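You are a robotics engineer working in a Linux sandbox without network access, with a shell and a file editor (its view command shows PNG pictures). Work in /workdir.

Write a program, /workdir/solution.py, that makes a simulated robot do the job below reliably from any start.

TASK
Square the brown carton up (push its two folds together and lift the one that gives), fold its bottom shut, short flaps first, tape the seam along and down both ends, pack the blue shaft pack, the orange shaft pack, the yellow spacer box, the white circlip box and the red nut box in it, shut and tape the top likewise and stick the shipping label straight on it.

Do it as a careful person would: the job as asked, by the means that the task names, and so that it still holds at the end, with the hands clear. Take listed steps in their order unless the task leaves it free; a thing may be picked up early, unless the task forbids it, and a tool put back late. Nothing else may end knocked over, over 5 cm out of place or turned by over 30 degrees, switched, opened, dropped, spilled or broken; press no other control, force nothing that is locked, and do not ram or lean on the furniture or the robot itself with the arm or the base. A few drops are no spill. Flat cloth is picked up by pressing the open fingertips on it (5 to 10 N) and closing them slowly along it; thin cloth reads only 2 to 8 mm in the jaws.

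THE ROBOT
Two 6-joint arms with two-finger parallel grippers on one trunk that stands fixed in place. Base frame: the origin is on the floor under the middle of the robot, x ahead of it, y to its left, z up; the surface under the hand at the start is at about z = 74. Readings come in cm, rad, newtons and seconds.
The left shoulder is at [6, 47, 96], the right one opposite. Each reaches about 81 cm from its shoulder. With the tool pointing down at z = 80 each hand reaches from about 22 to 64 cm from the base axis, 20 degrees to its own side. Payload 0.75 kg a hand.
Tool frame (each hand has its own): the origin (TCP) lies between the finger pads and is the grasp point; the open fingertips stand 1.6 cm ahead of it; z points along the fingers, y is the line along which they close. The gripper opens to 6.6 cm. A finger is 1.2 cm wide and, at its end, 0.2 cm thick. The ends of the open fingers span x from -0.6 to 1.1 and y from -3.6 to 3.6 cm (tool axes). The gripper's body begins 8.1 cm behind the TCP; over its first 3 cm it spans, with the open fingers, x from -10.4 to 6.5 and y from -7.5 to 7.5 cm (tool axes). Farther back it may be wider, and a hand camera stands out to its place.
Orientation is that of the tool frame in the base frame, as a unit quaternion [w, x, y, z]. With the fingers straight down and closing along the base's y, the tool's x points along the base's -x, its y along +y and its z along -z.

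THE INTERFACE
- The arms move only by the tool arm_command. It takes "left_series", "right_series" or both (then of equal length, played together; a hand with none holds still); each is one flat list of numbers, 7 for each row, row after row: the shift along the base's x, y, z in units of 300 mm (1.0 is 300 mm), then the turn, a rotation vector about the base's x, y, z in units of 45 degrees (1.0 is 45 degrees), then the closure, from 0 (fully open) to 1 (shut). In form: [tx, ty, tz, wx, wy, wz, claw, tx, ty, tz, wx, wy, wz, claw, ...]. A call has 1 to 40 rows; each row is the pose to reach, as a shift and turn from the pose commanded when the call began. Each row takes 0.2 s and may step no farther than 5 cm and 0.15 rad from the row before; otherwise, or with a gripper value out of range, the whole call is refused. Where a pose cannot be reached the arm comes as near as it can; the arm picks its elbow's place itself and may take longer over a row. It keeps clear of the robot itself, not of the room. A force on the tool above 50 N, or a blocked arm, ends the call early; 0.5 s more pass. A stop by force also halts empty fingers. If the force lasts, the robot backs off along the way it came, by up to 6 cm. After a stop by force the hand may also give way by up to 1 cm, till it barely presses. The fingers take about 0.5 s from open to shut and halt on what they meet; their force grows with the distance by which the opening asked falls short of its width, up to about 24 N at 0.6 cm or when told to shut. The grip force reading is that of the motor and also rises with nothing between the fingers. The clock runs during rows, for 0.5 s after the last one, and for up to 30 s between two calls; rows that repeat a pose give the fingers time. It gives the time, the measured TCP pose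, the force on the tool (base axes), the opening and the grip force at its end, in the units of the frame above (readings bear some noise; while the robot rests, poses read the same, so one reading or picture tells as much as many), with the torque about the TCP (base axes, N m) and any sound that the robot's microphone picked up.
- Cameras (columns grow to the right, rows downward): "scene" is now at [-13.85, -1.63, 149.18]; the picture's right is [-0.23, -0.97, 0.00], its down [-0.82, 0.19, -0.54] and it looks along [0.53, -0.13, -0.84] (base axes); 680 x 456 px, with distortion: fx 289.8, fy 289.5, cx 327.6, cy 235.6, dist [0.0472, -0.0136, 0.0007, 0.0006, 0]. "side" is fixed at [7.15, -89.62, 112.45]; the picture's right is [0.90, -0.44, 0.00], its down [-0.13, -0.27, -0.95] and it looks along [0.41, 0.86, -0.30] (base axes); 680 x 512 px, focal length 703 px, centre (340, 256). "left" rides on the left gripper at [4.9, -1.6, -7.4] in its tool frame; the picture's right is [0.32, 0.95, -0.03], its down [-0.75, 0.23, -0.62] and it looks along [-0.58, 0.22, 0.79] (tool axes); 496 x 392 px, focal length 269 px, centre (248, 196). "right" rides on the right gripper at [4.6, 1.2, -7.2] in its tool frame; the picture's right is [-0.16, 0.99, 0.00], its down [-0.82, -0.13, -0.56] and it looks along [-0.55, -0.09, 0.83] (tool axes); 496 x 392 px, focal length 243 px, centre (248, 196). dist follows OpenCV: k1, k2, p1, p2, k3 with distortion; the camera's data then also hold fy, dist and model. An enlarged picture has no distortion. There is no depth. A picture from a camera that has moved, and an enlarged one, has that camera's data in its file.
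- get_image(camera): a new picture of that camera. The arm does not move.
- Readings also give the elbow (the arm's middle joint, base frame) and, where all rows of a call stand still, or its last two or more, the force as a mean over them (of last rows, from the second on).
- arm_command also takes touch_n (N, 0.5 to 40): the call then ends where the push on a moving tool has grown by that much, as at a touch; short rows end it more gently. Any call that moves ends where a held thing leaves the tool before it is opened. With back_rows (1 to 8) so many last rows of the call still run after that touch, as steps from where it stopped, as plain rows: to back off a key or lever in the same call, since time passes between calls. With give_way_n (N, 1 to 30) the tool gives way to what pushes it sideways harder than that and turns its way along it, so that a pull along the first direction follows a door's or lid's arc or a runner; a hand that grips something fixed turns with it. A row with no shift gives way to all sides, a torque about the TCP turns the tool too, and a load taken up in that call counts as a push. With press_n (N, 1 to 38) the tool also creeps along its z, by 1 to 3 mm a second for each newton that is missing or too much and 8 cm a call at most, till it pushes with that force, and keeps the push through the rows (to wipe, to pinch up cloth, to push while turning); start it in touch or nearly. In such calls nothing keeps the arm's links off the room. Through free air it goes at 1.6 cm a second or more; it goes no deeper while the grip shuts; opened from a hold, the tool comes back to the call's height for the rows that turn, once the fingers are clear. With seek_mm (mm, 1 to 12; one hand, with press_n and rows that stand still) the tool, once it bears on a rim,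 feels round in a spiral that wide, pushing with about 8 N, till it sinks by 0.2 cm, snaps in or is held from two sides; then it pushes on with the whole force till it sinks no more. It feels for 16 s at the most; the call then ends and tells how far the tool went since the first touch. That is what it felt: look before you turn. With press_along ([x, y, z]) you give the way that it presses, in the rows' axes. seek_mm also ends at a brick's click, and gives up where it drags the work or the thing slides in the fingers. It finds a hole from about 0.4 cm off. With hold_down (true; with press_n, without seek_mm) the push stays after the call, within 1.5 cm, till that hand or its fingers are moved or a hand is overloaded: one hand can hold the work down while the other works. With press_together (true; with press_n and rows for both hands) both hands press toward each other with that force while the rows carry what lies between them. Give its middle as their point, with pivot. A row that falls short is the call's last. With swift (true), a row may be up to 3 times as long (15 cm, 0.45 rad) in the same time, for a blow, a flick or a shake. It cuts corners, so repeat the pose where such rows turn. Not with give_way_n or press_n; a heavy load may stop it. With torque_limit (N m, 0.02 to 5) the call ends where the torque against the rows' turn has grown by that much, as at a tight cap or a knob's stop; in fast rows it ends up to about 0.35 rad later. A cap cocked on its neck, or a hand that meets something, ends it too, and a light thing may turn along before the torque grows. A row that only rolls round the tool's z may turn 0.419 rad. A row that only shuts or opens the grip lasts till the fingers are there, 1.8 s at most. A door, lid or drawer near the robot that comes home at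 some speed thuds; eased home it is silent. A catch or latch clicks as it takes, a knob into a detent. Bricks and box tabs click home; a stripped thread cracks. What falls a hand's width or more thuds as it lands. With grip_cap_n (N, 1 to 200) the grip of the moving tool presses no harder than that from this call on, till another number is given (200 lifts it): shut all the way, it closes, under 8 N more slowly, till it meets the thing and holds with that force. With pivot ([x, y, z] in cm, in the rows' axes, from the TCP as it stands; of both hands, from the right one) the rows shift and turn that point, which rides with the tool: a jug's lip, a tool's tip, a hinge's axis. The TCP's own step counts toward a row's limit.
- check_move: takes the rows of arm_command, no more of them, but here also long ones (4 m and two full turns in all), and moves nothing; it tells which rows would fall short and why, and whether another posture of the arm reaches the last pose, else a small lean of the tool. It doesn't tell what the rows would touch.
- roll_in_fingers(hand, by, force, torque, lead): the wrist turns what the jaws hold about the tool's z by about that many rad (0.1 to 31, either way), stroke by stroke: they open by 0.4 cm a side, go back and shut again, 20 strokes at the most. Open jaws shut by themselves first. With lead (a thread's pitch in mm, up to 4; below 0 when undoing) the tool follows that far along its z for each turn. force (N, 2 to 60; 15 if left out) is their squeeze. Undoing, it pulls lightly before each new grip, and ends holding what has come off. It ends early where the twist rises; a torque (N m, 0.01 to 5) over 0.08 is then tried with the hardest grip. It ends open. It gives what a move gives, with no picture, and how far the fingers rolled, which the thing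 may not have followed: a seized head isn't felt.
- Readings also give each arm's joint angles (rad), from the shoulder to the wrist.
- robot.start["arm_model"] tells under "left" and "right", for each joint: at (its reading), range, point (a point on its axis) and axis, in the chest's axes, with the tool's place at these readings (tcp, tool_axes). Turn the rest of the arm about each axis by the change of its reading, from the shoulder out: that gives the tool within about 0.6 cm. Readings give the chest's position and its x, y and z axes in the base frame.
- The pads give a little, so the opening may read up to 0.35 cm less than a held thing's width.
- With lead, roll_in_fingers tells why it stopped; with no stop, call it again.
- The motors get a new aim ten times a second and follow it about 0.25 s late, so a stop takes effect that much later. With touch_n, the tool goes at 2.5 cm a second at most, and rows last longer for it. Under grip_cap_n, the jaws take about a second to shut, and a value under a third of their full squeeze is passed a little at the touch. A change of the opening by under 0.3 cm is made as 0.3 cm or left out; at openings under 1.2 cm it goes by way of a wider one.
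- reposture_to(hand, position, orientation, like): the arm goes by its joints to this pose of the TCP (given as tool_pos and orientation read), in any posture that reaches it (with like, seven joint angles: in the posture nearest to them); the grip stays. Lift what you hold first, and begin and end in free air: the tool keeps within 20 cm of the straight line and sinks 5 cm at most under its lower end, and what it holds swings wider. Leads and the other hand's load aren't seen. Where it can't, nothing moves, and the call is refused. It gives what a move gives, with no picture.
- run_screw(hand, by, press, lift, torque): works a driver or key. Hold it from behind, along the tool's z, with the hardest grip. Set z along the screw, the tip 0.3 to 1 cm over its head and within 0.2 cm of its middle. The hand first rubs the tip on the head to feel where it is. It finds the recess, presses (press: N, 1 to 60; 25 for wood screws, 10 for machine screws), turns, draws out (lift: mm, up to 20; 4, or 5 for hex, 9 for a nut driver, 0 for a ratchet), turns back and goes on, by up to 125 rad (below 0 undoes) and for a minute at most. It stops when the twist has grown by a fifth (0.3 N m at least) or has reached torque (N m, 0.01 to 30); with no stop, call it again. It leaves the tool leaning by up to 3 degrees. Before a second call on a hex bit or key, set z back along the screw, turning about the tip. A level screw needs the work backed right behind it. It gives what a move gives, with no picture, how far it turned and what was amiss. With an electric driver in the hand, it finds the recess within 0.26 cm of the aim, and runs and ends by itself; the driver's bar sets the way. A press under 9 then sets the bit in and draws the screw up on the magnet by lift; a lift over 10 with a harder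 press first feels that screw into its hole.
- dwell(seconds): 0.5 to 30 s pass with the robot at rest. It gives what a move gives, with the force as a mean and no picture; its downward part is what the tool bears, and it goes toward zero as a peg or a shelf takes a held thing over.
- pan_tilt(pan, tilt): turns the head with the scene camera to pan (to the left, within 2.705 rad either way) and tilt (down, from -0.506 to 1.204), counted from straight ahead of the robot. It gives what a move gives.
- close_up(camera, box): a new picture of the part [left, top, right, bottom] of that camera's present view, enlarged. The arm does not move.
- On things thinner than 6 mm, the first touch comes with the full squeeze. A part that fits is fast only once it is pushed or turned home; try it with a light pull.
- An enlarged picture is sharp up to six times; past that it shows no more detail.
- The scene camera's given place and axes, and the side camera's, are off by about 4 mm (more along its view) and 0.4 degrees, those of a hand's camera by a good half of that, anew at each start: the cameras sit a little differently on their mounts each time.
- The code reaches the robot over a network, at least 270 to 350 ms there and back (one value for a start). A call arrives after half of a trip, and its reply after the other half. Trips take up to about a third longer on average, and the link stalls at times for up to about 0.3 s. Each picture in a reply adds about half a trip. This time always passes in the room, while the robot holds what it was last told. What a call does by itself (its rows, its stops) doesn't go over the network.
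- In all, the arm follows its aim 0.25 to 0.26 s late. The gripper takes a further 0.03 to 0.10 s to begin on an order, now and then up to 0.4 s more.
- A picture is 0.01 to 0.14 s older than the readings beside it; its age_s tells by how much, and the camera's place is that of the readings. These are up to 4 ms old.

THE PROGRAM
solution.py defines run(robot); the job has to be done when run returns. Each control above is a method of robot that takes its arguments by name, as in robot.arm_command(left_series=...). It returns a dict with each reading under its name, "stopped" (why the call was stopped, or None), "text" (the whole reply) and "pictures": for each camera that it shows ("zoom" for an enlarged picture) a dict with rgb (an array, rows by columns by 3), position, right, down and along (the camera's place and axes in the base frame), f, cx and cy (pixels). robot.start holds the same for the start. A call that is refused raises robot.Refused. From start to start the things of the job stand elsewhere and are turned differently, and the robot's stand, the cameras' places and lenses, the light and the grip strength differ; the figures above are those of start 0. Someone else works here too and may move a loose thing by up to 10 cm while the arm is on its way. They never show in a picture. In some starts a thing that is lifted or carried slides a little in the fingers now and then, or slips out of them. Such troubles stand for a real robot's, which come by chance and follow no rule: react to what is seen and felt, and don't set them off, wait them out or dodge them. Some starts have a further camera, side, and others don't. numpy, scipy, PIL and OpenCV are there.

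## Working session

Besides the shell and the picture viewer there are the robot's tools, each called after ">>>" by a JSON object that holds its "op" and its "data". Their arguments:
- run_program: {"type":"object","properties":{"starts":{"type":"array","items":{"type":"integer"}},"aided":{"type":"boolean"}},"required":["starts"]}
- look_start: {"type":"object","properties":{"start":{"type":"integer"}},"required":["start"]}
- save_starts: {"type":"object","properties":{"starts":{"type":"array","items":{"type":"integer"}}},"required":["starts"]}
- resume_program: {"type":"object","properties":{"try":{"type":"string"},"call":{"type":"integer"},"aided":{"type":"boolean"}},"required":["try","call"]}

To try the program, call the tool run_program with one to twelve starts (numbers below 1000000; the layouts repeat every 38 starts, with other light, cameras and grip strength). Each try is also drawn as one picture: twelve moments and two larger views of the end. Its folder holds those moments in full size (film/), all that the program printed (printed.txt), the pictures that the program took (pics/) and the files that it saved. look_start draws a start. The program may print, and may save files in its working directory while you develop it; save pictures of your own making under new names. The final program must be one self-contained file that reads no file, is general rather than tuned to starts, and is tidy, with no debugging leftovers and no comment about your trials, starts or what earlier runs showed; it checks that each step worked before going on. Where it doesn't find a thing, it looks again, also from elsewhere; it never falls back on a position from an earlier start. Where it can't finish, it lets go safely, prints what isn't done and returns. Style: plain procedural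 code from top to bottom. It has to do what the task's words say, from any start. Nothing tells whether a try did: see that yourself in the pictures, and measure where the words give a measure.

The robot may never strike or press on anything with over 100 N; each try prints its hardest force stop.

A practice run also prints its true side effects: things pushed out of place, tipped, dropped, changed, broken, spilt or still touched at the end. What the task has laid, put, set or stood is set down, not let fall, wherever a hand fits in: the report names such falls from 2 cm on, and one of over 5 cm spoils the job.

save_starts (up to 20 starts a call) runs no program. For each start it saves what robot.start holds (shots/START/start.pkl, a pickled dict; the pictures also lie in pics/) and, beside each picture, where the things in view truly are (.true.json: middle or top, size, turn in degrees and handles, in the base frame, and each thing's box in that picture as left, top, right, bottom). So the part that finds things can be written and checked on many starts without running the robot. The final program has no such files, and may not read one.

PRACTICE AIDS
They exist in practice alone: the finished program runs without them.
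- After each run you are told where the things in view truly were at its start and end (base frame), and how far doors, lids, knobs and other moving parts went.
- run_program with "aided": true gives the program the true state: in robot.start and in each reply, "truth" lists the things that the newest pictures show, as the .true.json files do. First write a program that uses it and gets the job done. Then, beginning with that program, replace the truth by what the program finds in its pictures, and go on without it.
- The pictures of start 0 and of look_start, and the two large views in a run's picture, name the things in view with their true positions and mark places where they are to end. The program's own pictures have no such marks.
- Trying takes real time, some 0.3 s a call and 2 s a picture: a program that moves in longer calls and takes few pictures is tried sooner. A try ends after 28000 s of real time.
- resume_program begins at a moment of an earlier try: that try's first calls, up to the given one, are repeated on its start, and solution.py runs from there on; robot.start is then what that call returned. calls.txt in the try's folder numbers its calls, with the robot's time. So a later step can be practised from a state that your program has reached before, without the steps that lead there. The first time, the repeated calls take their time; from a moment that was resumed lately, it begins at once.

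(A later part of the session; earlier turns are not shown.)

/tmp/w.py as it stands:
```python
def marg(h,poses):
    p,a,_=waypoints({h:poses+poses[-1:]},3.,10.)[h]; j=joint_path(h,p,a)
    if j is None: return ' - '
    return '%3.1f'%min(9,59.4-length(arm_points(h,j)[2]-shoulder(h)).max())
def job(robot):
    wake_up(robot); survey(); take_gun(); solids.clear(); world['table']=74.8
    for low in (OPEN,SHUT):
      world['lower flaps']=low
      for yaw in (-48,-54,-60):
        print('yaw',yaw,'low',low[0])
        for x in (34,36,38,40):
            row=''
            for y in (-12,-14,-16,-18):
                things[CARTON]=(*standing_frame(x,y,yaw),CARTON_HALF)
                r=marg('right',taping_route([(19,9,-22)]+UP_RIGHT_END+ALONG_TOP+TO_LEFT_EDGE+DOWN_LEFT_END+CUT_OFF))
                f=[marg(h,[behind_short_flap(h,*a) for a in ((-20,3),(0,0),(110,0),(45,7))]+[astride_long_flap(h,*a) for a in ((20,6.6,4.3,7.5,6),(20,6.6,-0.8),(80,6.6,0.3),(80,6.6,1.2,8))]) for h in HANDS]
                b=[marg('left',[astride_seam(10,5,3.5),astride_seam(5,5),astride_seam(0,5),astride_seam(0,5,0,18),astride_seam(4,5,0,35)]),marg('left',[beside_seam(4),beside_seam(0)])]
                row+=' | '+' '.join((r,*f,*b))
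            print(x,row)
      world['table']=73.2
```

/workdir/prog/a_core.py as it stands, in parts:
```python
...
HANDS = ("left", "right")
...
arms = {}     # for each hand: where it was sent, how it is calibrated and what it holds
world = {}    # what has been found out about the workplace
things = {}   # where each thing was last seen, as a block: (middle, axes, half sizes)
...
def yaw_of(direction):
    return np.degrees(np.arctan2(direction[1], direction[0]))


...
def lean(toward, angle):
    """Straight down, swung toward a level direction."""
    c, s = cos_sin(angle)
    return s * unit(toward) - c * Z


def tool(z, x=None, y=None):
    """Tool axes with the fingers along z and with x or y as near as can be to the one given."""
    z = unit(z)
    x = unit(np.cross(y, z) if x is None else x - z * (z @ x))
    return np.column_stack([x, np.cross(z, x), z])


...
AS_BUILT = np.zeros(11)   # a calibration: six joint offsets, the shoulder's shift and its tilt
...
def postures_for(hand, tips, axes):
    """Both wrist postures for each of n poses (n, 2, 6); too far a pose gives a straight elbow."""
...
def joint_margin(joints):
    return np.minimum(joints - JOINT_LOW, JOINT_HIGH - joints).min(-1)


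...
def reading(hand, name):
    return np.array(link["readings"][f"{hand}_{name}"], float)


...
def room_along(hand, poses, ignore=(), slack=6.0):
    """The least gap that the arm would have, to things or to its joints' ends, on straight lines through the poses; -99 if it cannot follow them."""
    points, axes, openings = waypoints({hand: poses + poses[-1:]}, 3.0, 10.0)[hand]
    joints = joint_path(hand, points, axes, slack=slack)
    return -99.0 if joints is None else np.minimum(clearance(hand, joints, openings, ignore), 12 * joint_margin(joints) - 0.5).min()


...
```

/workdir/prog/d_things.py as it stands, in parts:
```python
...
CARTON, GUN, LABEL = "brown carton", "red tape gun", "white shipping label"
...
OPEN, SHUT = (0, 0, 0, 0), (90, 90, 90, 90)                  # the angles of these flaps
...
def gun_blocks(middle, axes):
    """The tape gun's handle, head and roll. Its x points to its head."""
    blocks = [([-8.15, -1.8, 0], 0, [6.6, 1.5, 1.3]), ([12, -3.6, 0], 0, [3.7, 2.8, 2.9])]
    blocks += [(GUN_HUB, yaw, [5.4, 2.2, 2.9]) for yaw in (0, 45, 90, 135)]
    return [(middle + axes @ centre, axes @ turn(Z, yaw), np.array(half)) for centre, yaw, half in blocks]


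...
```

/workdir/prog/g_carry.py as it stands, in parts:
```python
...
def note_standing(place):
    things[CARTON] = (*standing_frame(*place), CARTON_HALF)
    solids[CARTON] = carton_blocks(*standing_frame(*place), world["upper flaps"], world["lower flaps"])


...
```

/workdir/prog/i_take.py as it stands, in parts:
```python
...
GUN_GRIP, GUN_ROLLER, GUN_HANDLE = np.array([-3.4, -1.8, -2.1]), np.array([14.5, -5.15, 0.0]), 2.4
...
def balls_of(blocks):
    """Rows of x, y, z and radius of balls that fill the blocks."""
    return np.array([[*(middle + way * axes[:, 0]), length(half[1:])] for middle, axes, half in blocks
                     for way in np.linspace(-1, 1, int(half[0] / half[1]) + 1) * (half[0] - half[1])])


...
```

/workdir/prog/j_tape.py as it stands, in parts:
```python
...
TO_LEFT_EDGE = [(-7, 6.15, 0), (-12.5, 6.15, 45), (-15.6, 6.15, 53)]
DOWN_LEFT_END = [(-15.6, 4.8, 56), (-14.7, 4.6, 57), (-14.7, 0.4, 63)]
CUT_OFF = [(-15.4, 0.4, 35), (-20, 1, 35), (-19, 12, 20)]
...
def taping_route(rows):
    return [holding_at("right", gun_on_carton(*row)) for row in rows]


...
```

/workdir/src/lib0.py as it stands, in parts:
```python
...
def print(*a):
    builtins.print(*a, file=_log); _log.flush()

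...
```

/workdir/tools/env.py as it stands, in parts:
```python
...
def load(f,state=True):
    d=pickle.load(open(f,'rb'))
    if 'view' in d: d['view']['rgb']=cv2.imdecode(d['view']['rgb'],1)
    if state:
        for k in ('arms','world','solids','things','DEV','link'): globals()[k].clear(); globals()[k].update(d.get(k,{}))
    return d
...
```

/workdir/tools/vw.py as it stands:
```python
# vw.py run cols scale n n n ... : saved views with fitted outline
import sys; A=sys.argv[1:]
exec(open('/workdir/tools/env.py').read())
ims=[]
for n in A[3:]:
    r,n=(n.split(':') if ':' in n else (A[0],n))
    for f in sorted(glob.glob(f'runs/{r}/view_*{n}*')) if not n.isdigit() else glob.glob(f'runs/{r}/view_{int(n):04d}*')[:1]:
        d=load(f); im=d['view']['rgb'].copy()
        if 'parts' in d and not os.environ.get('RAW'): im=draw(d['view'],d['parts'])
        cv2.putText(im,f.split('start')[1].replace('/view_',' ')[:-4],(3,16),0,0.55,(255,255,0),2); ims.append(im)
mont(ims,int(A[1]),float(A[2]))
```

View /workdir/v/a.png

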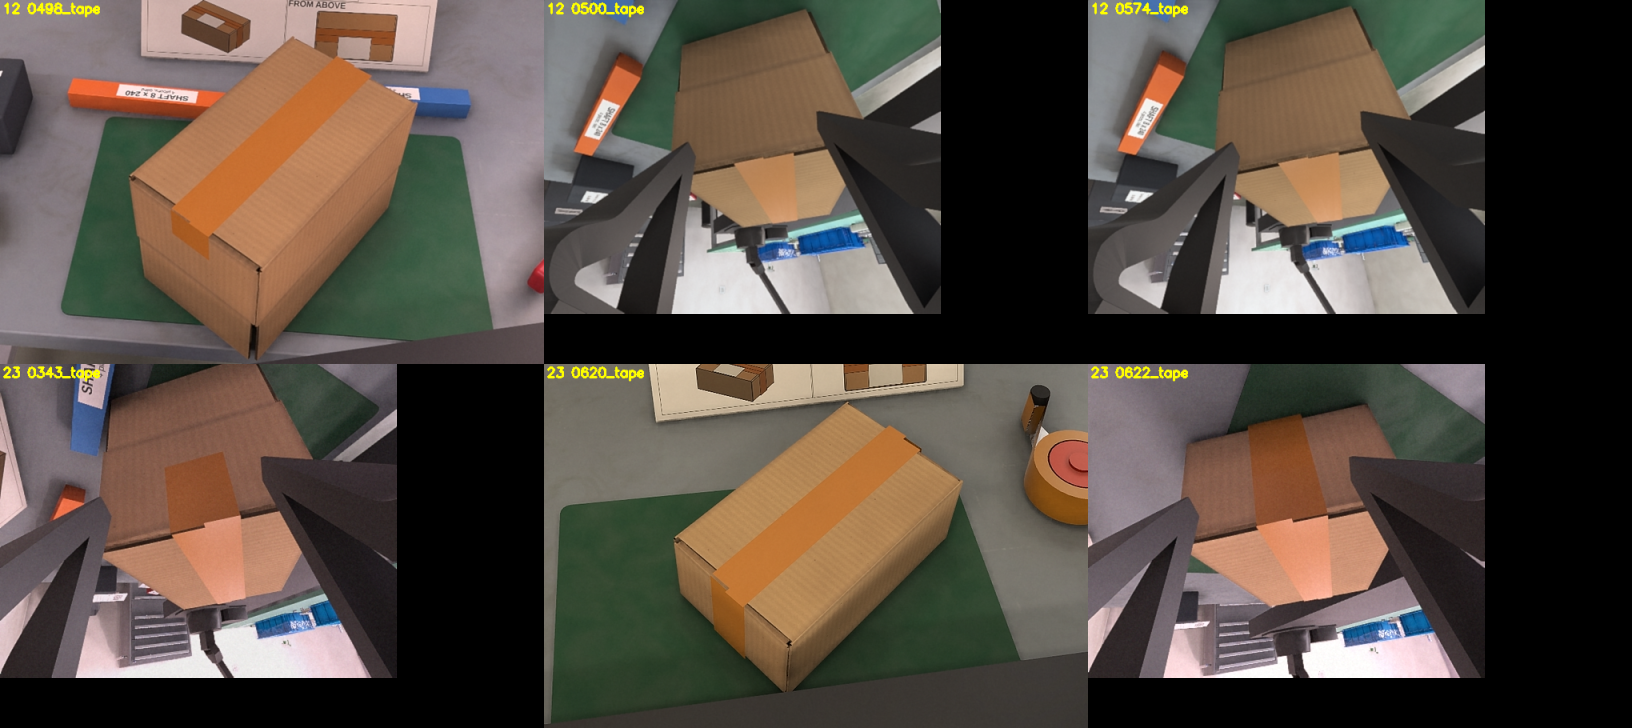

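```bash
cd /workdir; grep -n "HALF_LENGTH *[,=]" prog/*.py | head -3; for R in runs/08[0-8]_*; do if grep -q ' seen true' $R/log.txt; then echo "== $R"; grep -E 'in hand red tape| on -?[0-9]|rolled|  *tape \[' $R/log.txt | awk '/in hand/{n++; k=0} {k++; if (n%2==1 && k<=4) print; else if ($2=="tape") print}' | cut -c1-135 | head -${N:-12}; fi; done 2>&1 | grep -v "start12" | head -70; sed -n '/def gun_blocks/,/^$/p' prog/*.py
```

```text
prog/d_things.py:10:HALF_LENGTH, HALF_WIDTH, BOARD, FLAP = 13.5, 8.0, 0.4, 8.0   # the carton's inside, its board and its flaps
prog/d_things.py:21:        half, out = (HALF_LENGTH, HALF_WIDTH)[k % 2], np.array([along[1], -along[0], 0])
== runs/083_start2
553 in hand red tape gun [ 0.16 -0.14 -0.08  0.06 13.17 -0.64] 0.80 0.57 (off [-0.4  -0.12  0.28])
559 on 0.32 true [15.14  0.34 -1.5 ] model [14.7  -0.07 -0.68] sent [15.02  0.   -0.6 ] w 2.2 carton [ 0.4  16.43  0.07] 1 
561 rolled true [14.07  0.82  6.46] model [13.08  0.22  7.31] sent [14.7  0.   7. ] w 2.2 carton [ 0.4  16.43  0.07] 4 snap
564 on -0.20 true [11.81  0.19  6.07] model [12.28  0.25  6.15] sent [13.   -0.    5.95] w 2.2 carton [ 0.4  16.43  0.07] 5 snap
== runs/086_start0
282 in hand red tape gun [-0.23 -0.06  0.09  0.2  13.02 -0.97] 0.92 0.65 (off [-0.48  0.03  0.14])
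288 on 0.31 true [14.97  0.28 -1.69] model [14.7   0.01 -0.65] sent [15.01  0.   -0.6 ] w 2.2 carton [0.28 0.   0.17] 0 
290 rolled true [13.61  0.56  6.21] model [12.91  0.34  7.39] sent [14.7 -0.   7. ] w 2.2 carton [0.35 0.08 0.17] 2 
293 on -0.57 true [11.59 -0.01  6.3 ] model [12.07  0.36  6.15] sent [13.01 -0.01  5.58] w 2.2 carton [0.35 0.08 0.17] 2 
530 in hand red tape gun [-0.06 -0.01  0.12  0.44 13.49 -0.42] 0.82 0.58 (off [-0.35 -0.06  0.06])
536 on 0.22 true [15.14  0.07 -1.6 ] model [14.7  -0.13 -0.79] sent [14.92  0.   -0.6 ] w 2.2 carton [ 0.43 16.39  0.07] 1 
538 rolled true [13.64  0.4   6.12] model [12.81  0.16  7.18] sent [14.7 -0.   7. ] w 2.23 carton [ 0.43 16.39  0.07] 4 snap
541 on -0.26 true [11.41  0.22  6.15] model [11.98  0.29  6.15] sent [13.01  0.    5.89] w 2.2 carton [ 0.43 16.39  0.07] 5 snap
287 in hand red tape gun [-0.15 -0.1   0.    0.8  13.68 -1.02] 0.89 0.62 (off [-0.52 -0.26  0.17])
293 on 0.58 true [14.9   0.08 -0.62] model [14.7  -0.    0.38] sent [15.28  0.    0.41] w 2.2 carton [-0.05 -0.26  0.17] 0 
295 on 0.49 true [14.87  0.35 -0.73] model [14.7   0.05  0.51] sent [15.19  0.    0.41] w 2.24 carton [-0.05 -0.26  0.17] 0 
297 rolled true [12.74  0.6   6.6 ] model [13.1   0.45  7.67] sent [14.7  0.   7. ] w 2.2 carton [-0.05 -0.26  0.17] 1 
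366 in hand red tape gun [-0.38 -0.09  0.05  1.05 19.7  -0.86] 0.85 0.60 (off [-0.46 -0.24  0.19])
372 on 0.63 true [15.08  0.12 -0.76] model [14.7  -0.05  0.43] sent [15.33  0.    0.41] w 2.2 carton [0.01 0.1  0.17] 0 
374 on 0.53 true [15.    0.24 -1.04] model [14.7  -0.01  0.46] sent [15.23  0.    0.41] w 2.24 carton [0.01 0.1  0.17] 0 
376 rolled true [14.28  0.61  5.67] model [13.5   0.29  7.38] sent [14.7  0.   7. ] w 2.27 carton [0.01 0.1  0.17] 0 
447 in hand red tape gun [-0.28 -0.08  0.05  0.66 13.5  -0.86] 0.87 0.60 (off [-0.47 -0.22  0.1 ])
453 on 0.67 true [14.97  0.04 -0.8 ] model [14.7  -0.09  0.34] sent [15.37  0.    0.41] w 2.2 carton [-0.02  0.14  0.17] 0 
455 on 0.49 true [14.98 -0.04 -1.08] model [14.7  -0.17  0.39] sent [15.19  0.    0.41] w 2.24 carton [-0.02  0.14  0.17] 0 
457 rolled true [14.18  0.41  5.83] model [13.51  0.18  7.4 ] sent [14.7  0.   7. ] w 2.27 carton [-0.02  0.14  0.17] 1 
== runs/088_start23
293 in hand red tape gun [-0.31 -0.12  0.03 -1.52  5.09 -0.69] 0.87 0.64 (off [-0.47 -0.24 -0.09])
299 on 0.36 true [14.83  0.03 -0.6 ] model [14.7  0.   0.4] sent [15.06 -0.    0.4 ] w 2.18 carton [ 0.4  -0.19  0.17] 0 
301 rolled true [13.52  0.34  6.29] model [12.97  0.21  7.49] sent [14.7  0.   7. ] w 2.21 carton [ 0.18 -0.13  0.17] 2 
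304 on -0.59 true [11.66 -0.04  6.22] model [12.02  0.26  6.15] sent [13.01 -0.    5.56] w 2.18 carton [ 0.25 -0.19  0.17] 2 
341 tape [1.8  1.77 1.78 1.8  1.82 1.82 1.8  1.82 1.86 2.52 1.78]
343 tape [1.87 1.88]
572 in hand red tape gun [-0.05 -0.06  0.02 -1.42  8.95 -0.08] 0.81 0.59 (off [-0.28 -0.15 -0.07])
578 on 0.16 true [15.08  0.03 -0.5 ] model [14.7  -0.05  0.36] sent [14.86  0.    0.4 ] w 2.18 carton [ 0.42 16.24 -0.03] 2 snap
580 rolled true [13.73  0.35  6.38] model [13.    0.01  7.33] sent [14.7  0.   7. ] w 2.21 carton [ 0.42 16.24 -0.03] 3 snapsnap
583 on -0.22 true [11.77 -0.01  6.11] model [12.21  0.39  6.15] sent [13.01 -0.    5.94] w 2.18 carton [ 0.42 16.24 -0.03] 4 snapsnap
620 tape [1.85 1.82 1.84 1.83 1.84 1.85 1.84 1.87 1.91 2.35 2.22]
622 tape [1.9  1.98]
def gun_blocks(middle, axes):
    """The tape gun's handle, head and roll. Its x points to its head."""
    blocks = [([-8.15, -1.8, 0], 0, [6.6, 1.5, 1.3]), ([12, -3.6, 0], 0, [3.7, 2.8, 2.9])]
    blocks += [(GUN_HUB, yaw, [5.4, 2.2, 2.9]) for yaw in (0, 45, 90, 135)]
    return [(middle + axes @ centre, axes @ turn(Z, yaw), np.array(half)) for centre, yaw, half in blocks]
```

```bash
cd /workdir; cat > /tmp/t.py <<'E'
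exec(open('/workdir/tools/env.py').read())
seen=set()
for f in sorted(glob.glob('runs/0[78]*/view_*_held.pkl')):
    r=f.split('/')[1]
    if r in seen: continue
    load(f)
    if arms['right'].get('holds')==GUN: seen.add(r); print(r, reading('right','finger_force'), reading('right','width'))
E
python3 /tmp/t.py; cat tools/w.py; cat tools/dry3.py | head -70; cat tools/fakes.py
```

```text
083_start2 28.8 2.19
086_start0 23.5 2.2
088_start12 23.9 2.2
088_start23 27.2 2.18
def note(*a):
    if a[0]=='roomiest':
        r=[x for x in a[1:] if isinstance(x,float)]
        if min(r)<float(os.environ.get('R',0)): print(DEV.get('stage','')[:12],*map(_f,a[1:]))
    if V and re.search(V,str(a[0])): print(*map(_f,a))
def dev_steps(steps):
    for h in HANDS: arms[h]['strength']=float(os.environ.get('S',126))
    return [s for s in steps if not (os.environ.get('NP') and 'packing the' in s[0])]
def dev_trouble(t): raise t
job=run
# dry3.py exp.py starts... : ideal robot, vision replaced by expectation
import sys; A=sys.argv[1:]
exec(open('/workdir/tools/env.py').read())
sys.path.insert(0,'/workdir/tools'); from lay import truth
V=os.environ.get('V')
def note(*a):
    if V and re.search(V,str(a[0])): print('  ',*map(_f,a))
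def show(*a): pass
def angles(*a): pass
def ckpt(n=''): DEV['stage']=n
class Rb:
    Refused=KeyError
    def rd(s): return dict(link['readings'],text='',stopped=None,clock=Rb.t,pictures=dict(Rb.start['pictures'],zoom=Rb.start['pictures']['scene']))
    def arm_command(s,**kw):
        for h in HANDS:
            if h+'_series' in kw:
                r=np.array(kw[h+'_series']).reshape(-1,7); r=np.vstack([np.zeros(7),r]); R=matrix_of(r[:,3:6]*np.pi/4)
                assert len(r)<=41 and length(np.diff(r[:,:3],axis=0)).max()*30<=5 and angle_between(R[1:],R[:-1]).max()<=0.15,'step'
        Rb.t+=0.2*len(r)+0.7
        return s.rd()
    def __getattr__(s,n): return lambda **kw:s.rd()
def dev_moved(h,row,stop,o): link['readings'][h+'_joint angles']=list(np.insert(row[6:12],2,0))
def survey():
    T=truth(Rb.s); world['table']=T['yellow spacer box']['foot_top_z'][0] if 'yellow spacer box' in T else 74; world['table felt']=True
    solids["back of the table"] = [([102, 0, 90], np.eye(3), [25, 100, 25])]; look('scene')
    for n in HALF_SIZES:
        t=T.get(n.replace('white ship','ship'))
        if not t: continue
        c=np.array(t['centre'])+(8*heading(t['yaw']) if n==CARTON else 0); yaw=t['yaw']+90*(n==LABEL)
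        if n!=GUN and heading(yaw)@(X if n==LABEL else -Y)<0: yaw+=180
        note_place(n,as_block(n,[*c[:2],yaw,t['size'][0]/7.44 if n in BOXES else 1,0]))
    note_place(GUN,as_block(GUN,[*json.load(open('/workdir/tools/guns.json'))[str(Rb.s)],1,0])); m=json.load(open('/workdir/tools/mats.json'))[str(Rb.s)]; note_table(np.array([*m[:2],world['table']]),turn(Z,m[2]))
def find(n): return things[n]
def fit_carton(blocks,guesses,spread):
    if len(guesses)==7 and guesses[0][3]>95: guesses=guesses[1:]
    solids[CARTON]=blocks(guesses[0]); return guesses[0]
if os.path.exists('/workdir/tools/fakes.py'): exec(open('/workdir/tools/fakes.py').read())
exec(open(A[0]).read())
for s in (range(38) if A[1]=='all' else map(int,A[1:])):
    Rb.s=s; Rb.t=0; Rb.start=pickle.load(open(f'/workdir/shots/{s}/start.pkl','rb')); DEV['n']=0; DEV.pop('left',0); t0=time.time()
    try: job(Rb()); print(s,'ok',round(Rb.t),DEV['n'],round(time.time()-t0,1))
    except Trouble as e: snap(); print(s,'TROUBLE',e,[f'{f.name}:{f.lineno}' for f in traceback.extract_tb(e.__traceback__)][1:])
def explain(hand,poses,ignore=AT_WORK):
    points,axes,op=waypoints({hand:poses+poses[-1:]},3.0,10.0)[hand]; o=postures_for(hand,points,axes); m=joint_margin(o)
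    for k in range(len(o)): print(hand,points[k],o[k,0],o[k,1,3:],m[k],clearance(hand,o[k,:1],op.max(),ignore))
if os.environ.get('X'):
    _mr=most_room
    def most_room(hand,options,route,ignore=(),enough=1.5):
        options=list(options); r=_mr(hand,options,route,ignore,enough)
        if r[0]<0: print(r); explain(hand,route(*r[1]),ignore); sys.exit()
        return r
def spotted(n,*a):
    note_place(n,things[n]); return True
def dev_gun(*a): pass
def gripped(*a): return True
def heard(s): return 9
def see_in_hand(h): pass
def dev_inside(h): pass
def worst(hand,poses,ignore=AT_WORK):
    p,a,op=waypoints({hand:poses+poses[-1:]},3.0,10.0)[hand]; j=joint_path(hand,p,a)
    if j is None:
        o=postures_for(hand,p,a); m=joint_margin(o).max(1); k=m.argmin(); return 'unreach %d/%d'%(k,len(m)),o[k,0].round(2),round(m[k],2)
    c=clearance(hand,j,op.max(),ignore); k=c.argmin(); P,r=arm_balls(hand,j[k:k+1],op.max()); P=P[0]
    g={n:gap_to(P,b)-r for n,b in solids.items() if n not in ignore}; g['plat']=np.hypot(np.maximum(P[:,0]-18,0),np.maximum(P[:,2]-83.5,0))-1.2-r
    if 'table' not in ignore: g['table']=P[:,2]-world['table']-r
    n=min(g,key=lambda n:g[n].min()); return '%.1f at %d/%d'%(c[k],k,len(c)),n,int(g[n].argmin()),round(float(g[n].min()),1)
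def dev_label(t): pass

def snap(extra=()):
    k=4; im=np.full((290,400,3),255,np.uint8)
    def px(p): return np.int32(np.c_[(55-p[:,1])*k,(86-p[:,0])*k])
    def poly(b,c,t=-1):
        h=cv2.convexHull(px(corners_of(*b))); cv2.fillConvexPoly(im,h,c) if t<0 else cv2.polylines(im,[h],True,c,1)
    col={'blue':(0,80,255),'orange':(255,140,0),'yellow':(220,200,0),'white':(150,150,150),'red':(230,0,0),'brown':(200,160,110)}
    poly(world['table top'],(232,232,240)); poly(world['mat'],(200,230,200))
    for n in things:
        for b in solids.get(n,[]): poly(b,(40,40,40) if n==LABEL else col[n.split()[0]],1 if b[2][2]<0.1 else -1)
    for P in ('packing place','taping place'): poly((*standing_frame(*world[P]),CARTON_HALF),(0,150,0),1)
    for b in extra: poly(b,(255,0,255),1)
    for h in HANDS: cv2.circle(im,px(shoulder(h)[None])[0].tolist(),int(58*k),(170,170,255),1)
    cv2.putText(im,str(Rb.s),(3,285),0,0.6,(0,0,0),2); cv2.rectangle(im,(0,0),(399,289),(0,0,0),1); np.save(f'/tmp/snap_{Rb.s}.npy',im)
confirmed=spotted
def tape_shows(v,spots): return np.ones(len(spots),bool)
def see_label_in_hand(r): return (0,0)
def label_lies_straight(): return True
```

```bash
cd /workdir; cat > /tmp/t.py <<'E'
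exec(open('/workdir/tools/env.py').read())
load('runs/088_start12/view_0287_held.pkl')
arms['right']['calibration']=AS_BUILT
for lower in (OPEN,SHUT):
  world['lower flaps']=lower; note_standing([37.5,-15,-52.5])
  for sw in (-6,0,7,13,20,27):
    arms['right']['grip']=(GUN_GRIP,tool(lean(X,33+sw),x=X)); tip,f=GUN_GRIP,arms['right']['grip'][1]
    b=balls_of(gun_blocks(np.zeros(3),np.eye(3))); b[:,:3]=(b[:,:3]-tip)@f; arms['right']['load']=b
    out=[]
    for s in (-22,-35,-45,-55,-65,-75):
        out.append(room_along('right',taping_route([(19,9,s),(17.5,0.4,s),(14.7,0.4,s),(14.7,5.2,s),(14.7,7,s),(13.2,7,-15)]),tuple(solids)+HANDS))
    o2=[]
    for s in (57,63,68,73,78,83):
        o2.append(room_along('right',taping_route(TO_LEFT_EDGE+[(-15.6,4.8,s-6),(-14.7,4.6,s-6),(-14.7,0.4,s)]),tuple(solids)+HANDS))
    print(lower==OPEN,sw,np.array(out),np.array(o2))
E
python3 /tmp/t.py
```

```text
True -6 [10.57 10.09  9.12  7.54  5.89  3.71] [6.55 5.54 4.71 3.88 3.07 1.66]
True 0 [10.57  9.87  8.77  7.12  5.48  3.71] [4.98 4.74 3.82 2.9  1.99 1.09]
True 7 [9.12 8.05 7.34 6.51 4.79 3.11] [  2.1    1.79   0.63 -99.   -99.   -99.  ]
True 13 [7.51 6.29 5.46 4.77 4.08 2.31] [-99. -99. -99. -99. -99. -99.]
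True 20 [5.39 3.9  2.83 1.88 1.14 0.69] [-99. -99. -99. -99. -99. -99.]
True 27 [  2.82   0.74 -99.   -99.   -99.   -99.  ] [-99. -99. -99. -99. -99. -99.]
False -6 [ 2.77  2.29  1.9   0.08 -1.91 -4.09] [ 3.03  1.22 -0.57 -2.41 -2.55 -2.55]
False 0 [ 2.77  2.29  1.9   0.08 -1.91 -4.09] [  3.03   1.71  -0.17  -2.09  -2.55 -99.  ]
False 7 [ 2.77  2.29  1.9   0.08 -1.91 -4.09] [  3.03   2.15   0.29  -1.74 -99.   -99.  ]
False 13 [ 2.77  2.29  1.9   0.08 -1.91 -4.09] [  2.14   0.88 -99.   -99.   -99.   -99.  ]
False 20 [  2.77   2.29   1.9    0.08  -1.91 -99.  ] [-99. -99. -99. -99. -99. -99.]
False 27 [  2.77   2.29   1.9    0.08 -99.   -99.  ] [-99. -99. -99. -99. -99. -99.]
```

```bash
cd /workdir; cat > /tmp/t.py <<'E'
exec(open('/workdir/tools/env.py').read())
for f in ('088_start12/view_0308','088_start23/view_0312','088_start23/view_0591'):
    try: load(f'runs/{f}_held.pkl')
    except Exception as e: print(glob.glob('runs/'+f.split('/')[0]+'/*held*')); continue
    g=arms['right']['grip']; print(f,g[0],np.degrees(np.arctan2(g[1][0,2],-g[1][2,2])),things[CARTON][0],yaw_of(things[CARTON][1][:,0]))
    for row in TO_LEFT_EDGE+DOWN_LEFT_END+CUT_OFF:
        p,a,_=taping_route([row])[0]; o=postures_for('right',p[None],a[None])[0]; print('  ',row,o[joint_margin(o).argmax()],joint_margin(o).max().round(2))
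load('runs/088_start12/view_0287_held.pkl')
arms['right']['calibration']=AS_BUILT; note_standing([37.5,-15,-52.5])
for sw in (7,13):
    arms['right']['grip']=(GUN_GRIP,tool(lean(X,33+sw),x=X)); print(sw)
    for row in TO_LEFT_EDGE+DOWN_LEFT_END+CUT_OFF:
        p,a,_=taping_route([row])[0]; o=postures_for('right',p[None],a[None])[0]; print('  ',row,o[joint_margin(o).argmax()],joint_margin(o).max().round(2))
E
python3 /tmp/t.py
```

```text
088_start12/view_0308 [-3.23 -2.81 -2.13] 46.627132162945905 [ 36.84 -15.38  87.54] -49.35051320674283
   (-7, 6.15, 0) [ 0.98 -0.1   1.64 -0.24  0.86  0.35] 1.06
   (-12.5, 6.15, 45) [ 1.59  0.51  1.06 -1.03  1.52  0.58] 0.48
   (-15.6, 6.15, 53) [ 1.67  0.76  0.73 -1.13  1.67  0.45] 0.15
   (-15.6, 4.8, 56) [ 1.68  0.81  0.73 -1.16  1.68  0.46] 0.15
   (-14.7, 4.6, 57) [ 1.67  0.79  0.8  -1.16  1.66  0.49] 0.22
   (-14.7, 0.4, 63) [ 1.69  0.91  0.8  -1.22  1.67  0.53] 0.22
   (-15.4, 0.4, 35) [ 1.57  0.46  1.23 -0.95  1.36  0.77] 0.65
   (-20, 1, 35) [ 1.63  0.61  0.96 -0.93  1.48  0.71] 0.38
   (-19, 12, 20) [ 1.51  0.4   0.81 -0.73  1.52  0.53] 0.23
088_start23/view_0312 [-3.48 -2.17 -2.25] 38.200791011961286 [ 37.88 -15.82  86.78] -52.47499013516802
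   (-7, 6.15, 0) [ 0.97 -0.15  1.79 -0.46  0.7   0.64] 1.21
   (-12.5, 6.15, 45) [ 1.56  0.46  1.22 -1.16  1.43  0.79] 0.64
   (-15.6, 6.15, 53) [ 1.64  0.69  0.94 -1.23  1.56  0.66] 0.36
   (-15.6, 4.8, 56) [ 1.65  0.74  0.93 -1.25  1.57  0.66] 0.35
   (-14.7, 4.6, 57) [ 1.64  0.72  0.99 -1.26  1.56  0.68] 0.41
   (-14.7, 0.4, 63) [ 1.66  0.85  0.97 -1.32  1.58  0.72] 0.37
   (-15.4, 0.4, 35) [ 1.54  0.43  1.35 -1.11  1.29  0.99] 0.77
   (-20, 1, 35) [ 1.6   0.57  1.11 -1.08  1.39  0.92] 0.53
   (-19, 12, 20) [ 1.49  0.32  1.03 -0.87  1.37  0.76] 0.45
088_start23/view_0591 [-3.53 -1.95 -2.14] 41.86056571885822 [ 37.09 -14.86  78.98] -52.20056297948725
   (-7, 6.15, 0) [ 0.99 -0.08  1.94 -0.54  0.56  0.79] 1.06
   (-12.5, 6.15, 45) [ 1.58  0.57  1.26 -1.14  1.41  0.93] 0.65
   (-15.6, 6.15, 53) [ 1.65  0.81  0.94 -1.18  1.57  0.78] 0.36
   (-15.6, 4.8, 56) [ 1.66  0.88  0.89 -1.21  1.59  0.77] 0.31
   (-14.7, 4.6, 57) [ 1.65  0.87  0.94 -1.22  1.58  0.79] 0.35
   (-14.7, 0.4, 63) [ 1.67  1.05  0.84 -1.27  1.62  0.78] 0.18
   (-15.4, 0.4, 35) [ 1.55  0.55  1.38 -1.09  1.25  1.12] 0.67
   (-20, 1, 35) [ 1.61  0.67  1.14 -1.05  1.35  1.04] 0.55
   (-19, 12, 20) [ 1.5   0.34  1.22 -0.87  1.28  0.92] 0.64
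7
   (-7, 6.15, 0) [ 0.97 -0.14  1.74 -0.37  0.73  0.49] 1.16
   (-12.5, 6.15, 45) [ 1.57  0.49  1.12 -1.1   1.44  0.63] 0.54
   (-15.6, 6.15, 53) [ 1.64  0.73  0.8  -1.17  1.59  0.49] 0.22
   (-15.6, 4.8, 56) [ 1.65  0.78  0.79 -1.2   1.6   0.49] 0.21
   (-14.7, 4.6, 57) [ 1.64  0.76  0.86 -1.21  1.58  0.51] 0.28
   (-14.7, 0.4, 63) [ 1.66  0.89  0.85 -1.27  1.6   0.55] 0.27
   (-15.4, 0.4, 35) [ 1.54  0.44  1.28 -1.04  1.29  0.84] 0.7
   (-20, 1, 35) [ 1.6   0.59  1.02 -1.01  1.4   0.77] 0.44
   (-19, 12, 20) [ 1.48  0.35  0.92 -0.81  1.4   0.61] 0.34
13
   (-7, 6.15, 0) [ 0.96 -0.09  1.63 -0.27  0.87  0.4 ] 1.05
   (-12.5, 6.15, 45) [ 1.56  0.57  0.94 -1.04  1.57  0.54] 0.36
   (-15.6, 6.15, 53) [ 1.63  0.89  0.46 -1.15  1.75  0.33] -0.12
   (-15.6, 4.8, 56) [ 1.64  0.95  0.45 -1.18  1.75  0.33] -0.13
   (-14.7, 4.6, 57) [ 1.63  0.89  0.58 -1.18  1.72  0.38] -0.0
   (-14.7, 0.4, 63) [ 1.65  1.02  0.57 -1.23  1.73  0.41] -0.01
   (-15.4, 0.4, 35) [ 1.53  0.5   1.13 -0.94  1.4   0.74] 0.55
   (-20, 1, 35) [ 1.59  0.67  0.83 -0.93  1.53  0.66] 0.25
   (-19, 12, 20) [ 1.47  0.46  0.69 -0.74  1.57  0.51] 0.11
```

```bash
cd /workdir; awk '$1>=215 && $1<=282' runs/088_start7/log.txt | grep -vE 'spotted|trial|lifted|strength|grip red|heard' | cut -c1-150 | head -60; ls runs/088_start7/view_02[2-5]*
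```

```text
215 carried l p [28.41 -2.99 98.57] dp [ 0.07  0.07 -0.25] dR [ 0.3 -0.  -0. ] F [-4.  13.2 -5.8] w 0.24
215 carried r p [ 46.21 -26.24  98.83] dp [-0.15  0.31 -0.12] dR [ 0.4  0.3 -0. ] F [-12.2  -2.5  -4. ] w 0.24
216  carton (30.60 -20.10 89.60) -53.00 90  {backB:1.9 leftB:-14.0 rightB:-10.4}
220 carton fit [ 37.59 -14.74 -52.92  89.9    0.11  -1.19   2.21  -0.61] 0.81 0.66
220  carton (30.40 -19.90 88.20) -53.00 90  {backB:1.9}
220 CKPT shutting and taping its bottom t 463.40 cpu 63.90
221 carton fit [ 37.61 -14.74 -52.89  90.01   0.13  -1.12   2.3   -0.61] 0.80 0.65
221  carton (30.40 -19.90 88.20) -53.00 90  {backB:1.9}
224 carton fit [ 37.6  -14.76 -52.76  89.91  -0.01  -1.05   2.68  -0.33] 0.95 0.86
224  carton (30.40 -19.90 88.20) -53.00 90  {backB:1.9}
226 shorts carton (30.40 -20.00 88.20) -53.00 90  {backB:1.9 leftB:105.3 rightB:110.0}
230 carton fit [ 37.66 -14.87 -52.76  88.76  -0.12  43.5    2.68  55.  ] 0.88 0.88
230  carton (30.40 -20.00 88.20) -53.00 90  {backB:1.9 leftB:55.0 rightB:57.7}
233 rolled l p [36.71 -5.48 95.8 ] dp [0.87 0.73 0.01] dR [-0.5  1.   2. ] F [-0.3 13.8  7.5] w 6.58
233 rolled r p [ 39.34 -23.36  95.87] dp [-0.02 -0.05  0.08] dR [ 1.  -0.8  1. ] F [-8.5 -5.4 12.5] w 6.52
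234  carton (30.10 -20.00 88.20) -52.00 90  {backB:25.8 backwall:92.4 frontB:40.7 leftB:93.4 leftwall:87.6 rightB:93.8 rightwall:87.6}
235 closed l p [36.8  -5.03 94.3 ] dp [1.82 0.7  0.43] dR [-2.7  1.9  4.2] F [10.2 -5.1 14.9] w 3.18
235 closed r p [ 39.98 -23.59  94.07] dp [-0.36  0.41  0.2 ] dR [0.9 0.  1.2] F [-17.3   0.3  16.7] w 2.34
236 carton fit [ 37.35 -15.14 -51.33  89.38  69.75  91.69  38.65  90.  ] 0.90 0.72
236  carton (30.20 -20.50 88.20) -51.00 90  {backB:38.5 frontB:71.2 leftB:92.4 rightB:93.1}
236 CKPT  t 506.90 cpu 67.80
239 carton fit [ 37.29 -15.32 -49.87  88.05  69.59  90.    18.92  86.  ] 0.84 0.72
239  carton (30.20 -20.70 88.20) -50.00 90  {backB:17.9 backwall:91.8 frontB:71.4 leftwall:88.2 rightB:93.2 rightwall:88.2}
242 astride carton (30.20 -20.70 88.20) -50.00 90  {backB:46.7 backwall:92.0 frontB:71.5 leftwall:88.0 rightB:93.2 rightwall:88.0}
245 out carton (30.10 -21.80 88.20) -47.00 90  {backB:41.2 backwall:92.1 frontB:63.9 leftwall:87.9 rightwall:87.9}
247 held l p [29.88 -6.82 92.1 ] dp [-0.32  0.09 -1.42] dR [ 0.9  0.8 -0. ] F [ 0.  -3.8  7.3] w 5.0
249 carton fit [ 35.48 -18.8  -38.08  93.19  90.    90.    90.    90.  ] 0.65 0.50
249  carton (27.40 -24.40 89.30) -39.00 88  {backB:21.5 frontB:40.0 leftB:112.2 rightB:85.1}
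250 carton fit [ 35.42 -18.82 -37.67  93.35  90.    90.    90.    90.  ] 0.73 0.55
250  carton (27.40 -24.40 89.30) -39.00 88  {backB:21.5 frontB:40.0 leftB:112.3 rightB:85.1}
251 carton fit [ 35.45 -18.8  -37.85  93.35  90.    90.    90.    90.  ] 0.66 0.51
251  carton (27.40 -24.40 89.30) -39.00 88  {backB:21.5 frontB:40.0 leftB:112.5 rightB:85.1}
251 TROUBLE the carton is not as expected (seal:1749 fold_shut:1520 see_shut:1350 see_standing:1341 fit_carton:1126)
251 CKPT trouble t 537.80 cpu 70.94
265 carton fit [ 35.67 -18.8  -38.4   89.12  38.69  72.47  21.98  86.  ] 0.98 0.87
265  carton (29.90 -25.30 88.20) -39.00 90  {frontB:39.4 rightB:85.1}
268 carton fit [ 35.67 -18.75 -38.51  89.53  38.76  71.79  22.17  86.  ] 0.97 0.69
268  carton (29.90 -25.30 88.20) -39.00 90  {backB:21.4 frontB:39.4 leftB:87.2 rightB:85.1}
271 rolled l p [ 32.82 -10.31  95.73] dp [ 0.98  0.64 -0.05] dR [ 0.9 -0.7  1.2] F [-1.2 18.1 14.2] w 6.44
271 rolled r p [ 39.61 -27.34  95.77] dp [ 0.11 -0.7  -0.02] dR [-1.4  0.8 -1. ] F [-14.1  -9.   13.9] w 6.4
272  carton (30.30 -25.90 88.20) -35.00 90  {backB:27.1 backwall:92.4 frontB:39.4 leftB:93.6 leftwall:87.6 rightB:94.6 rightwall:87.6}
273 closed l p [32.48 -9.96 94.5 ] dp [1.65 0.6  0.63] dR [-2.5  0.5  3.3] F [ 5.3 -6.8 16.7] w 3.36
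273 closed r p [ 40.24 -26.84  94.19] dp [-0.27  0.11  0.31] dR [1.4 0.1 1. ] F [-15.5  -3.7  17.3] w 2.55
274 carton fit [ 35.73 -19.22 -34.37  87.89  65.84  76.33  42.    90.  ] 0.98 0.66
274  carton (30.40 -25.90 88.20) -35.00 90  {backB:42.4 backwall:91.9 frontB:66.3 leftB:93.2 leftwall:88.1 rightB:93.1 rightwall:88.1}
274 CKPT  t 594.40 cpu 76.10
277 carton fit [ 35.72 -19.19 -34.15  88.76  66.61  90.15  21.22  86.  ] 0.95 0.58
277  carton (30.40 -26.00 88.20) -34.00 90  {backB:21.5 backwall:92.1 frontB:66.4 leftwall:87.9 rightB:93.0 rightwall:87.9}
280 astride carton (30.40 -26.00 88.20) -34.00 90  {backB:53.5 backwall:92.0 frontB:66.4 leftwall:88.0 rightB:93.0 rightwall:88.0}
281 UNREACHABLE right now [ 0.19  0.67  1.27  0.73  2.02 -0.96] worst 11 12 [ 47.24 -31.35  95.67] [ 0.09  0.92  0.78  0.77  2.26 -0.85] [ 0.09  0.92 
281 TROUBLE the right arm does not reach (seal:1749 fold_shut:1514 press_long_flaps_down:1500 move:453)
281 CKPT trouble t 611.40 cpu 76.55
runs/088_start7/view_0220_carton.pkl
runs/088_start7/view_0221_carton.pkl
runs/088_start7/view_0224_carton.pkl
runs/088_start7/view_0230_carton.pkl
runs/088_start7/view_0236_carton.pkl
runs/088_start7/view_0239_carton.pkl
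runs/088_start7/view_0249_carton.pkl
runs/088_start7/view_0250_carton.pkl
runs/088_start7/view_0251_carton.pkl
runs/088_start7/view_0252_trouble.pkl
```

```bash
cd /workdir; RAW=1 python3 tools/vw.py 088_start7 3 0.8 230 236 239 249 274 088_start12:$(ls runs/088_start12/view_026*carton* | head -1 | sed 's/.*view_0*//;s/_.*//'); for s in 12 23; do grep -A2 -E ' (rolled|closed) l' runs/088_start$s/log.txt | grep -v 'carton fit' | cut -c1-170; grep -E 'astride carton|out carton' runs/088_start$s/log.txt | cut -c1-170; done; grep -A3 -E ' closed l' runs/088_start{12,23}/log.txt runs/086_start0/log.txt runs/08[0-5]*/log.txt | grep '  carton' | cut -c1-170
```

```text
259 rolled l p [36.12 -5.32 95.34] dp [ 0.81  0.78 -0.08] dR [-1.2  1.9  2.3] F [-0.7 11.7  9.1] w 6.54
259 rolled r p [ 38.99 -23.19  95.35] dp [ 0.03 -0.02 -0.06] dR [ 1.  -1.2  1.3] F [-10.7  -3.6   9.3] w 6.51
260  carton (30.60 -19.50 87.70) -52.00 90  {backB:27.5 backwall:92.4 frontB:40.2 leftB:94.2 leftwall:87.6 rightB:95.1 rightwall:87.6}
261 closed l p [35.59 -5.15 93.7 ] dp [1.13 0.53 0.2 ] dR [-0.8  0.4  2.2] F [10.6 -4.6  9.3] w 2.8
261 closed r p [ 39.63 -23.42  93.6 ] dp [-0.39  0.46  0.11] dR [0.9 0.2 1.3] F [-16.2   1.   13.8] w 2.38
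268 astride carton (30.70 -20.10 87.70) -50.00 90  {backB:53.1 frontB:71.0 rightB:93.0}
271 out carton (30.70 -20.50 87.70) -49.00 90  {backB:51.9 frontB:59.7 leftB:88.3 rightB:87.9}
260 rolled l p [36.65 -5.81 94.52] dp [ 0.88  0.72 -0.13] dR [-1.   1.9  2.6] F [-1.3 13.1  8. ] w 6.5
260 rolled r p [ 39.34 -23.7   94.62] dp [-0.08 -0.09 -0.03] dR [ 1.2 -1.4  1.4] F [-9.6 -3.7 12.2] w 6.45
261  carton (30.70 -19.80 87.00) -53.00 90  {backB:32.3 backwall:92.0 frontB:38.5 leftB:93.7 leftwall:88.0 rightB:94.0 rightwall:88.0}
--
263 closed l p [35.3  -6.05 92.89] dp [0.43 0.13 0.15] dR [-0.6  0.4  1. ] F [  9.7 -15.2   3. ] w 2.44
263 closed r p [ 40.11 -23.71  92.88] dp [-0.43  0.64  0.14] dR [1.4 0.  1.3] F [1.7 6.4 3.9] w 2.16
--
539 rolled l p [36.26 -5.89 86.67] dp [ 0.79  0.73 -0.18] dR [-1.4  2.7  2.7] F [0.2 8.  3.9] w 6.5
539 rolled r p [ 39.31 -23.88  86.75] dp [ 0.11 -0.19 -0.1 ] dR [ 1.1 -1.3  1.2] F [-6.7 -6.  12. ] w 6.47
540  carton (43.50 -10.50 79.00) -52.00 90  {backT:39.5 backwall:87.9 frontT:29.8 leftT:93.9 leftwall:92.1 rightT:94.2 rightwall:92.1}
--
542 closed l p [35.3  -5.96 85.23] dp [0.79 0.07 0.29] dR [-1.   0.1  1.3] F [ 14.5 -21.3  -1.6] w 2.44
542 closed r p [ 39.59 -23.62  84.92] dp [-0.53  0.6  -0.02] dR [1.4 0.  1.2] F [9.3 8.5 3.5] w 2.11
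271 astride carton (31.00 -20.40 87.00) -54.00 90  {backB:57.7 backwall:87.8 frontB:72.0 leftwall:92.2 rightB:93.1 rightwall:92.2}
274 out carton (31.00 -20.90 87.00) -53.00 90  {backB:56.3 backwall:87.9 frontB:60.5 leftwall:92.1 rightwall:92.1}
550 astride carton (43.40 -10.40 79.00) -52.00 90  {backT:72.2 backwall:88.0 frontT:57.3 leftwall:92.0 rightT:93.0 rightwall:92.0}
553 out carton (43.40 -10.40 79.00) -52.00 90  {backT:56.4 frontT:57.7 leftwall:92.0 rightwall:92.0}
runs/088_start12/log.txt-262  carton (30.60 -20.10 87.70) -50.00 90  {backB:53.2 frontB:71.0 leftB:92.9 rightB:93.1}
runs/088_start23/log.txt-264  carton (30.80 -20.20 87.00) -54.00 90  {backB:68.8 backwall:87.7 frontB:71.9 leftB:93.4 leftwall:92.3 rightB:93.0 rightwall:92.3}
runs/088_start23/log.txt-543  carton (43.40 -10.40 79.00) -52.00 90  {backT:72.1 frontT:63.6 leftwall:92.1 rightT:92.9 rightwall:92.1}
runs/086_start0/log.txt-254  carton (31.60 -19.90 87.20) -52.00 90  {backB:65.6 backwall:87.7 frontB:68.9 leftB:92.1 leftwall:92.3 rightB:92.5 rightwall:92.3}
runs/086_start0/log.txt-504  carton (44.00 -9.50 79.30) -49.00 90  {backT:66.9 frontT:63.4 leftT:92.7 leftwall:91.8 rightT:92.7 rightwall:91.8}
runs/083_start2/log.txt-526  carton (43.40 -9.40 78.60) -52.00 90  {backT:72.0 backwall:88.4 frontT:65.7 leftT:92.3 leftwall:91.6 rightT:92.8 rightwall:91.6}
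```

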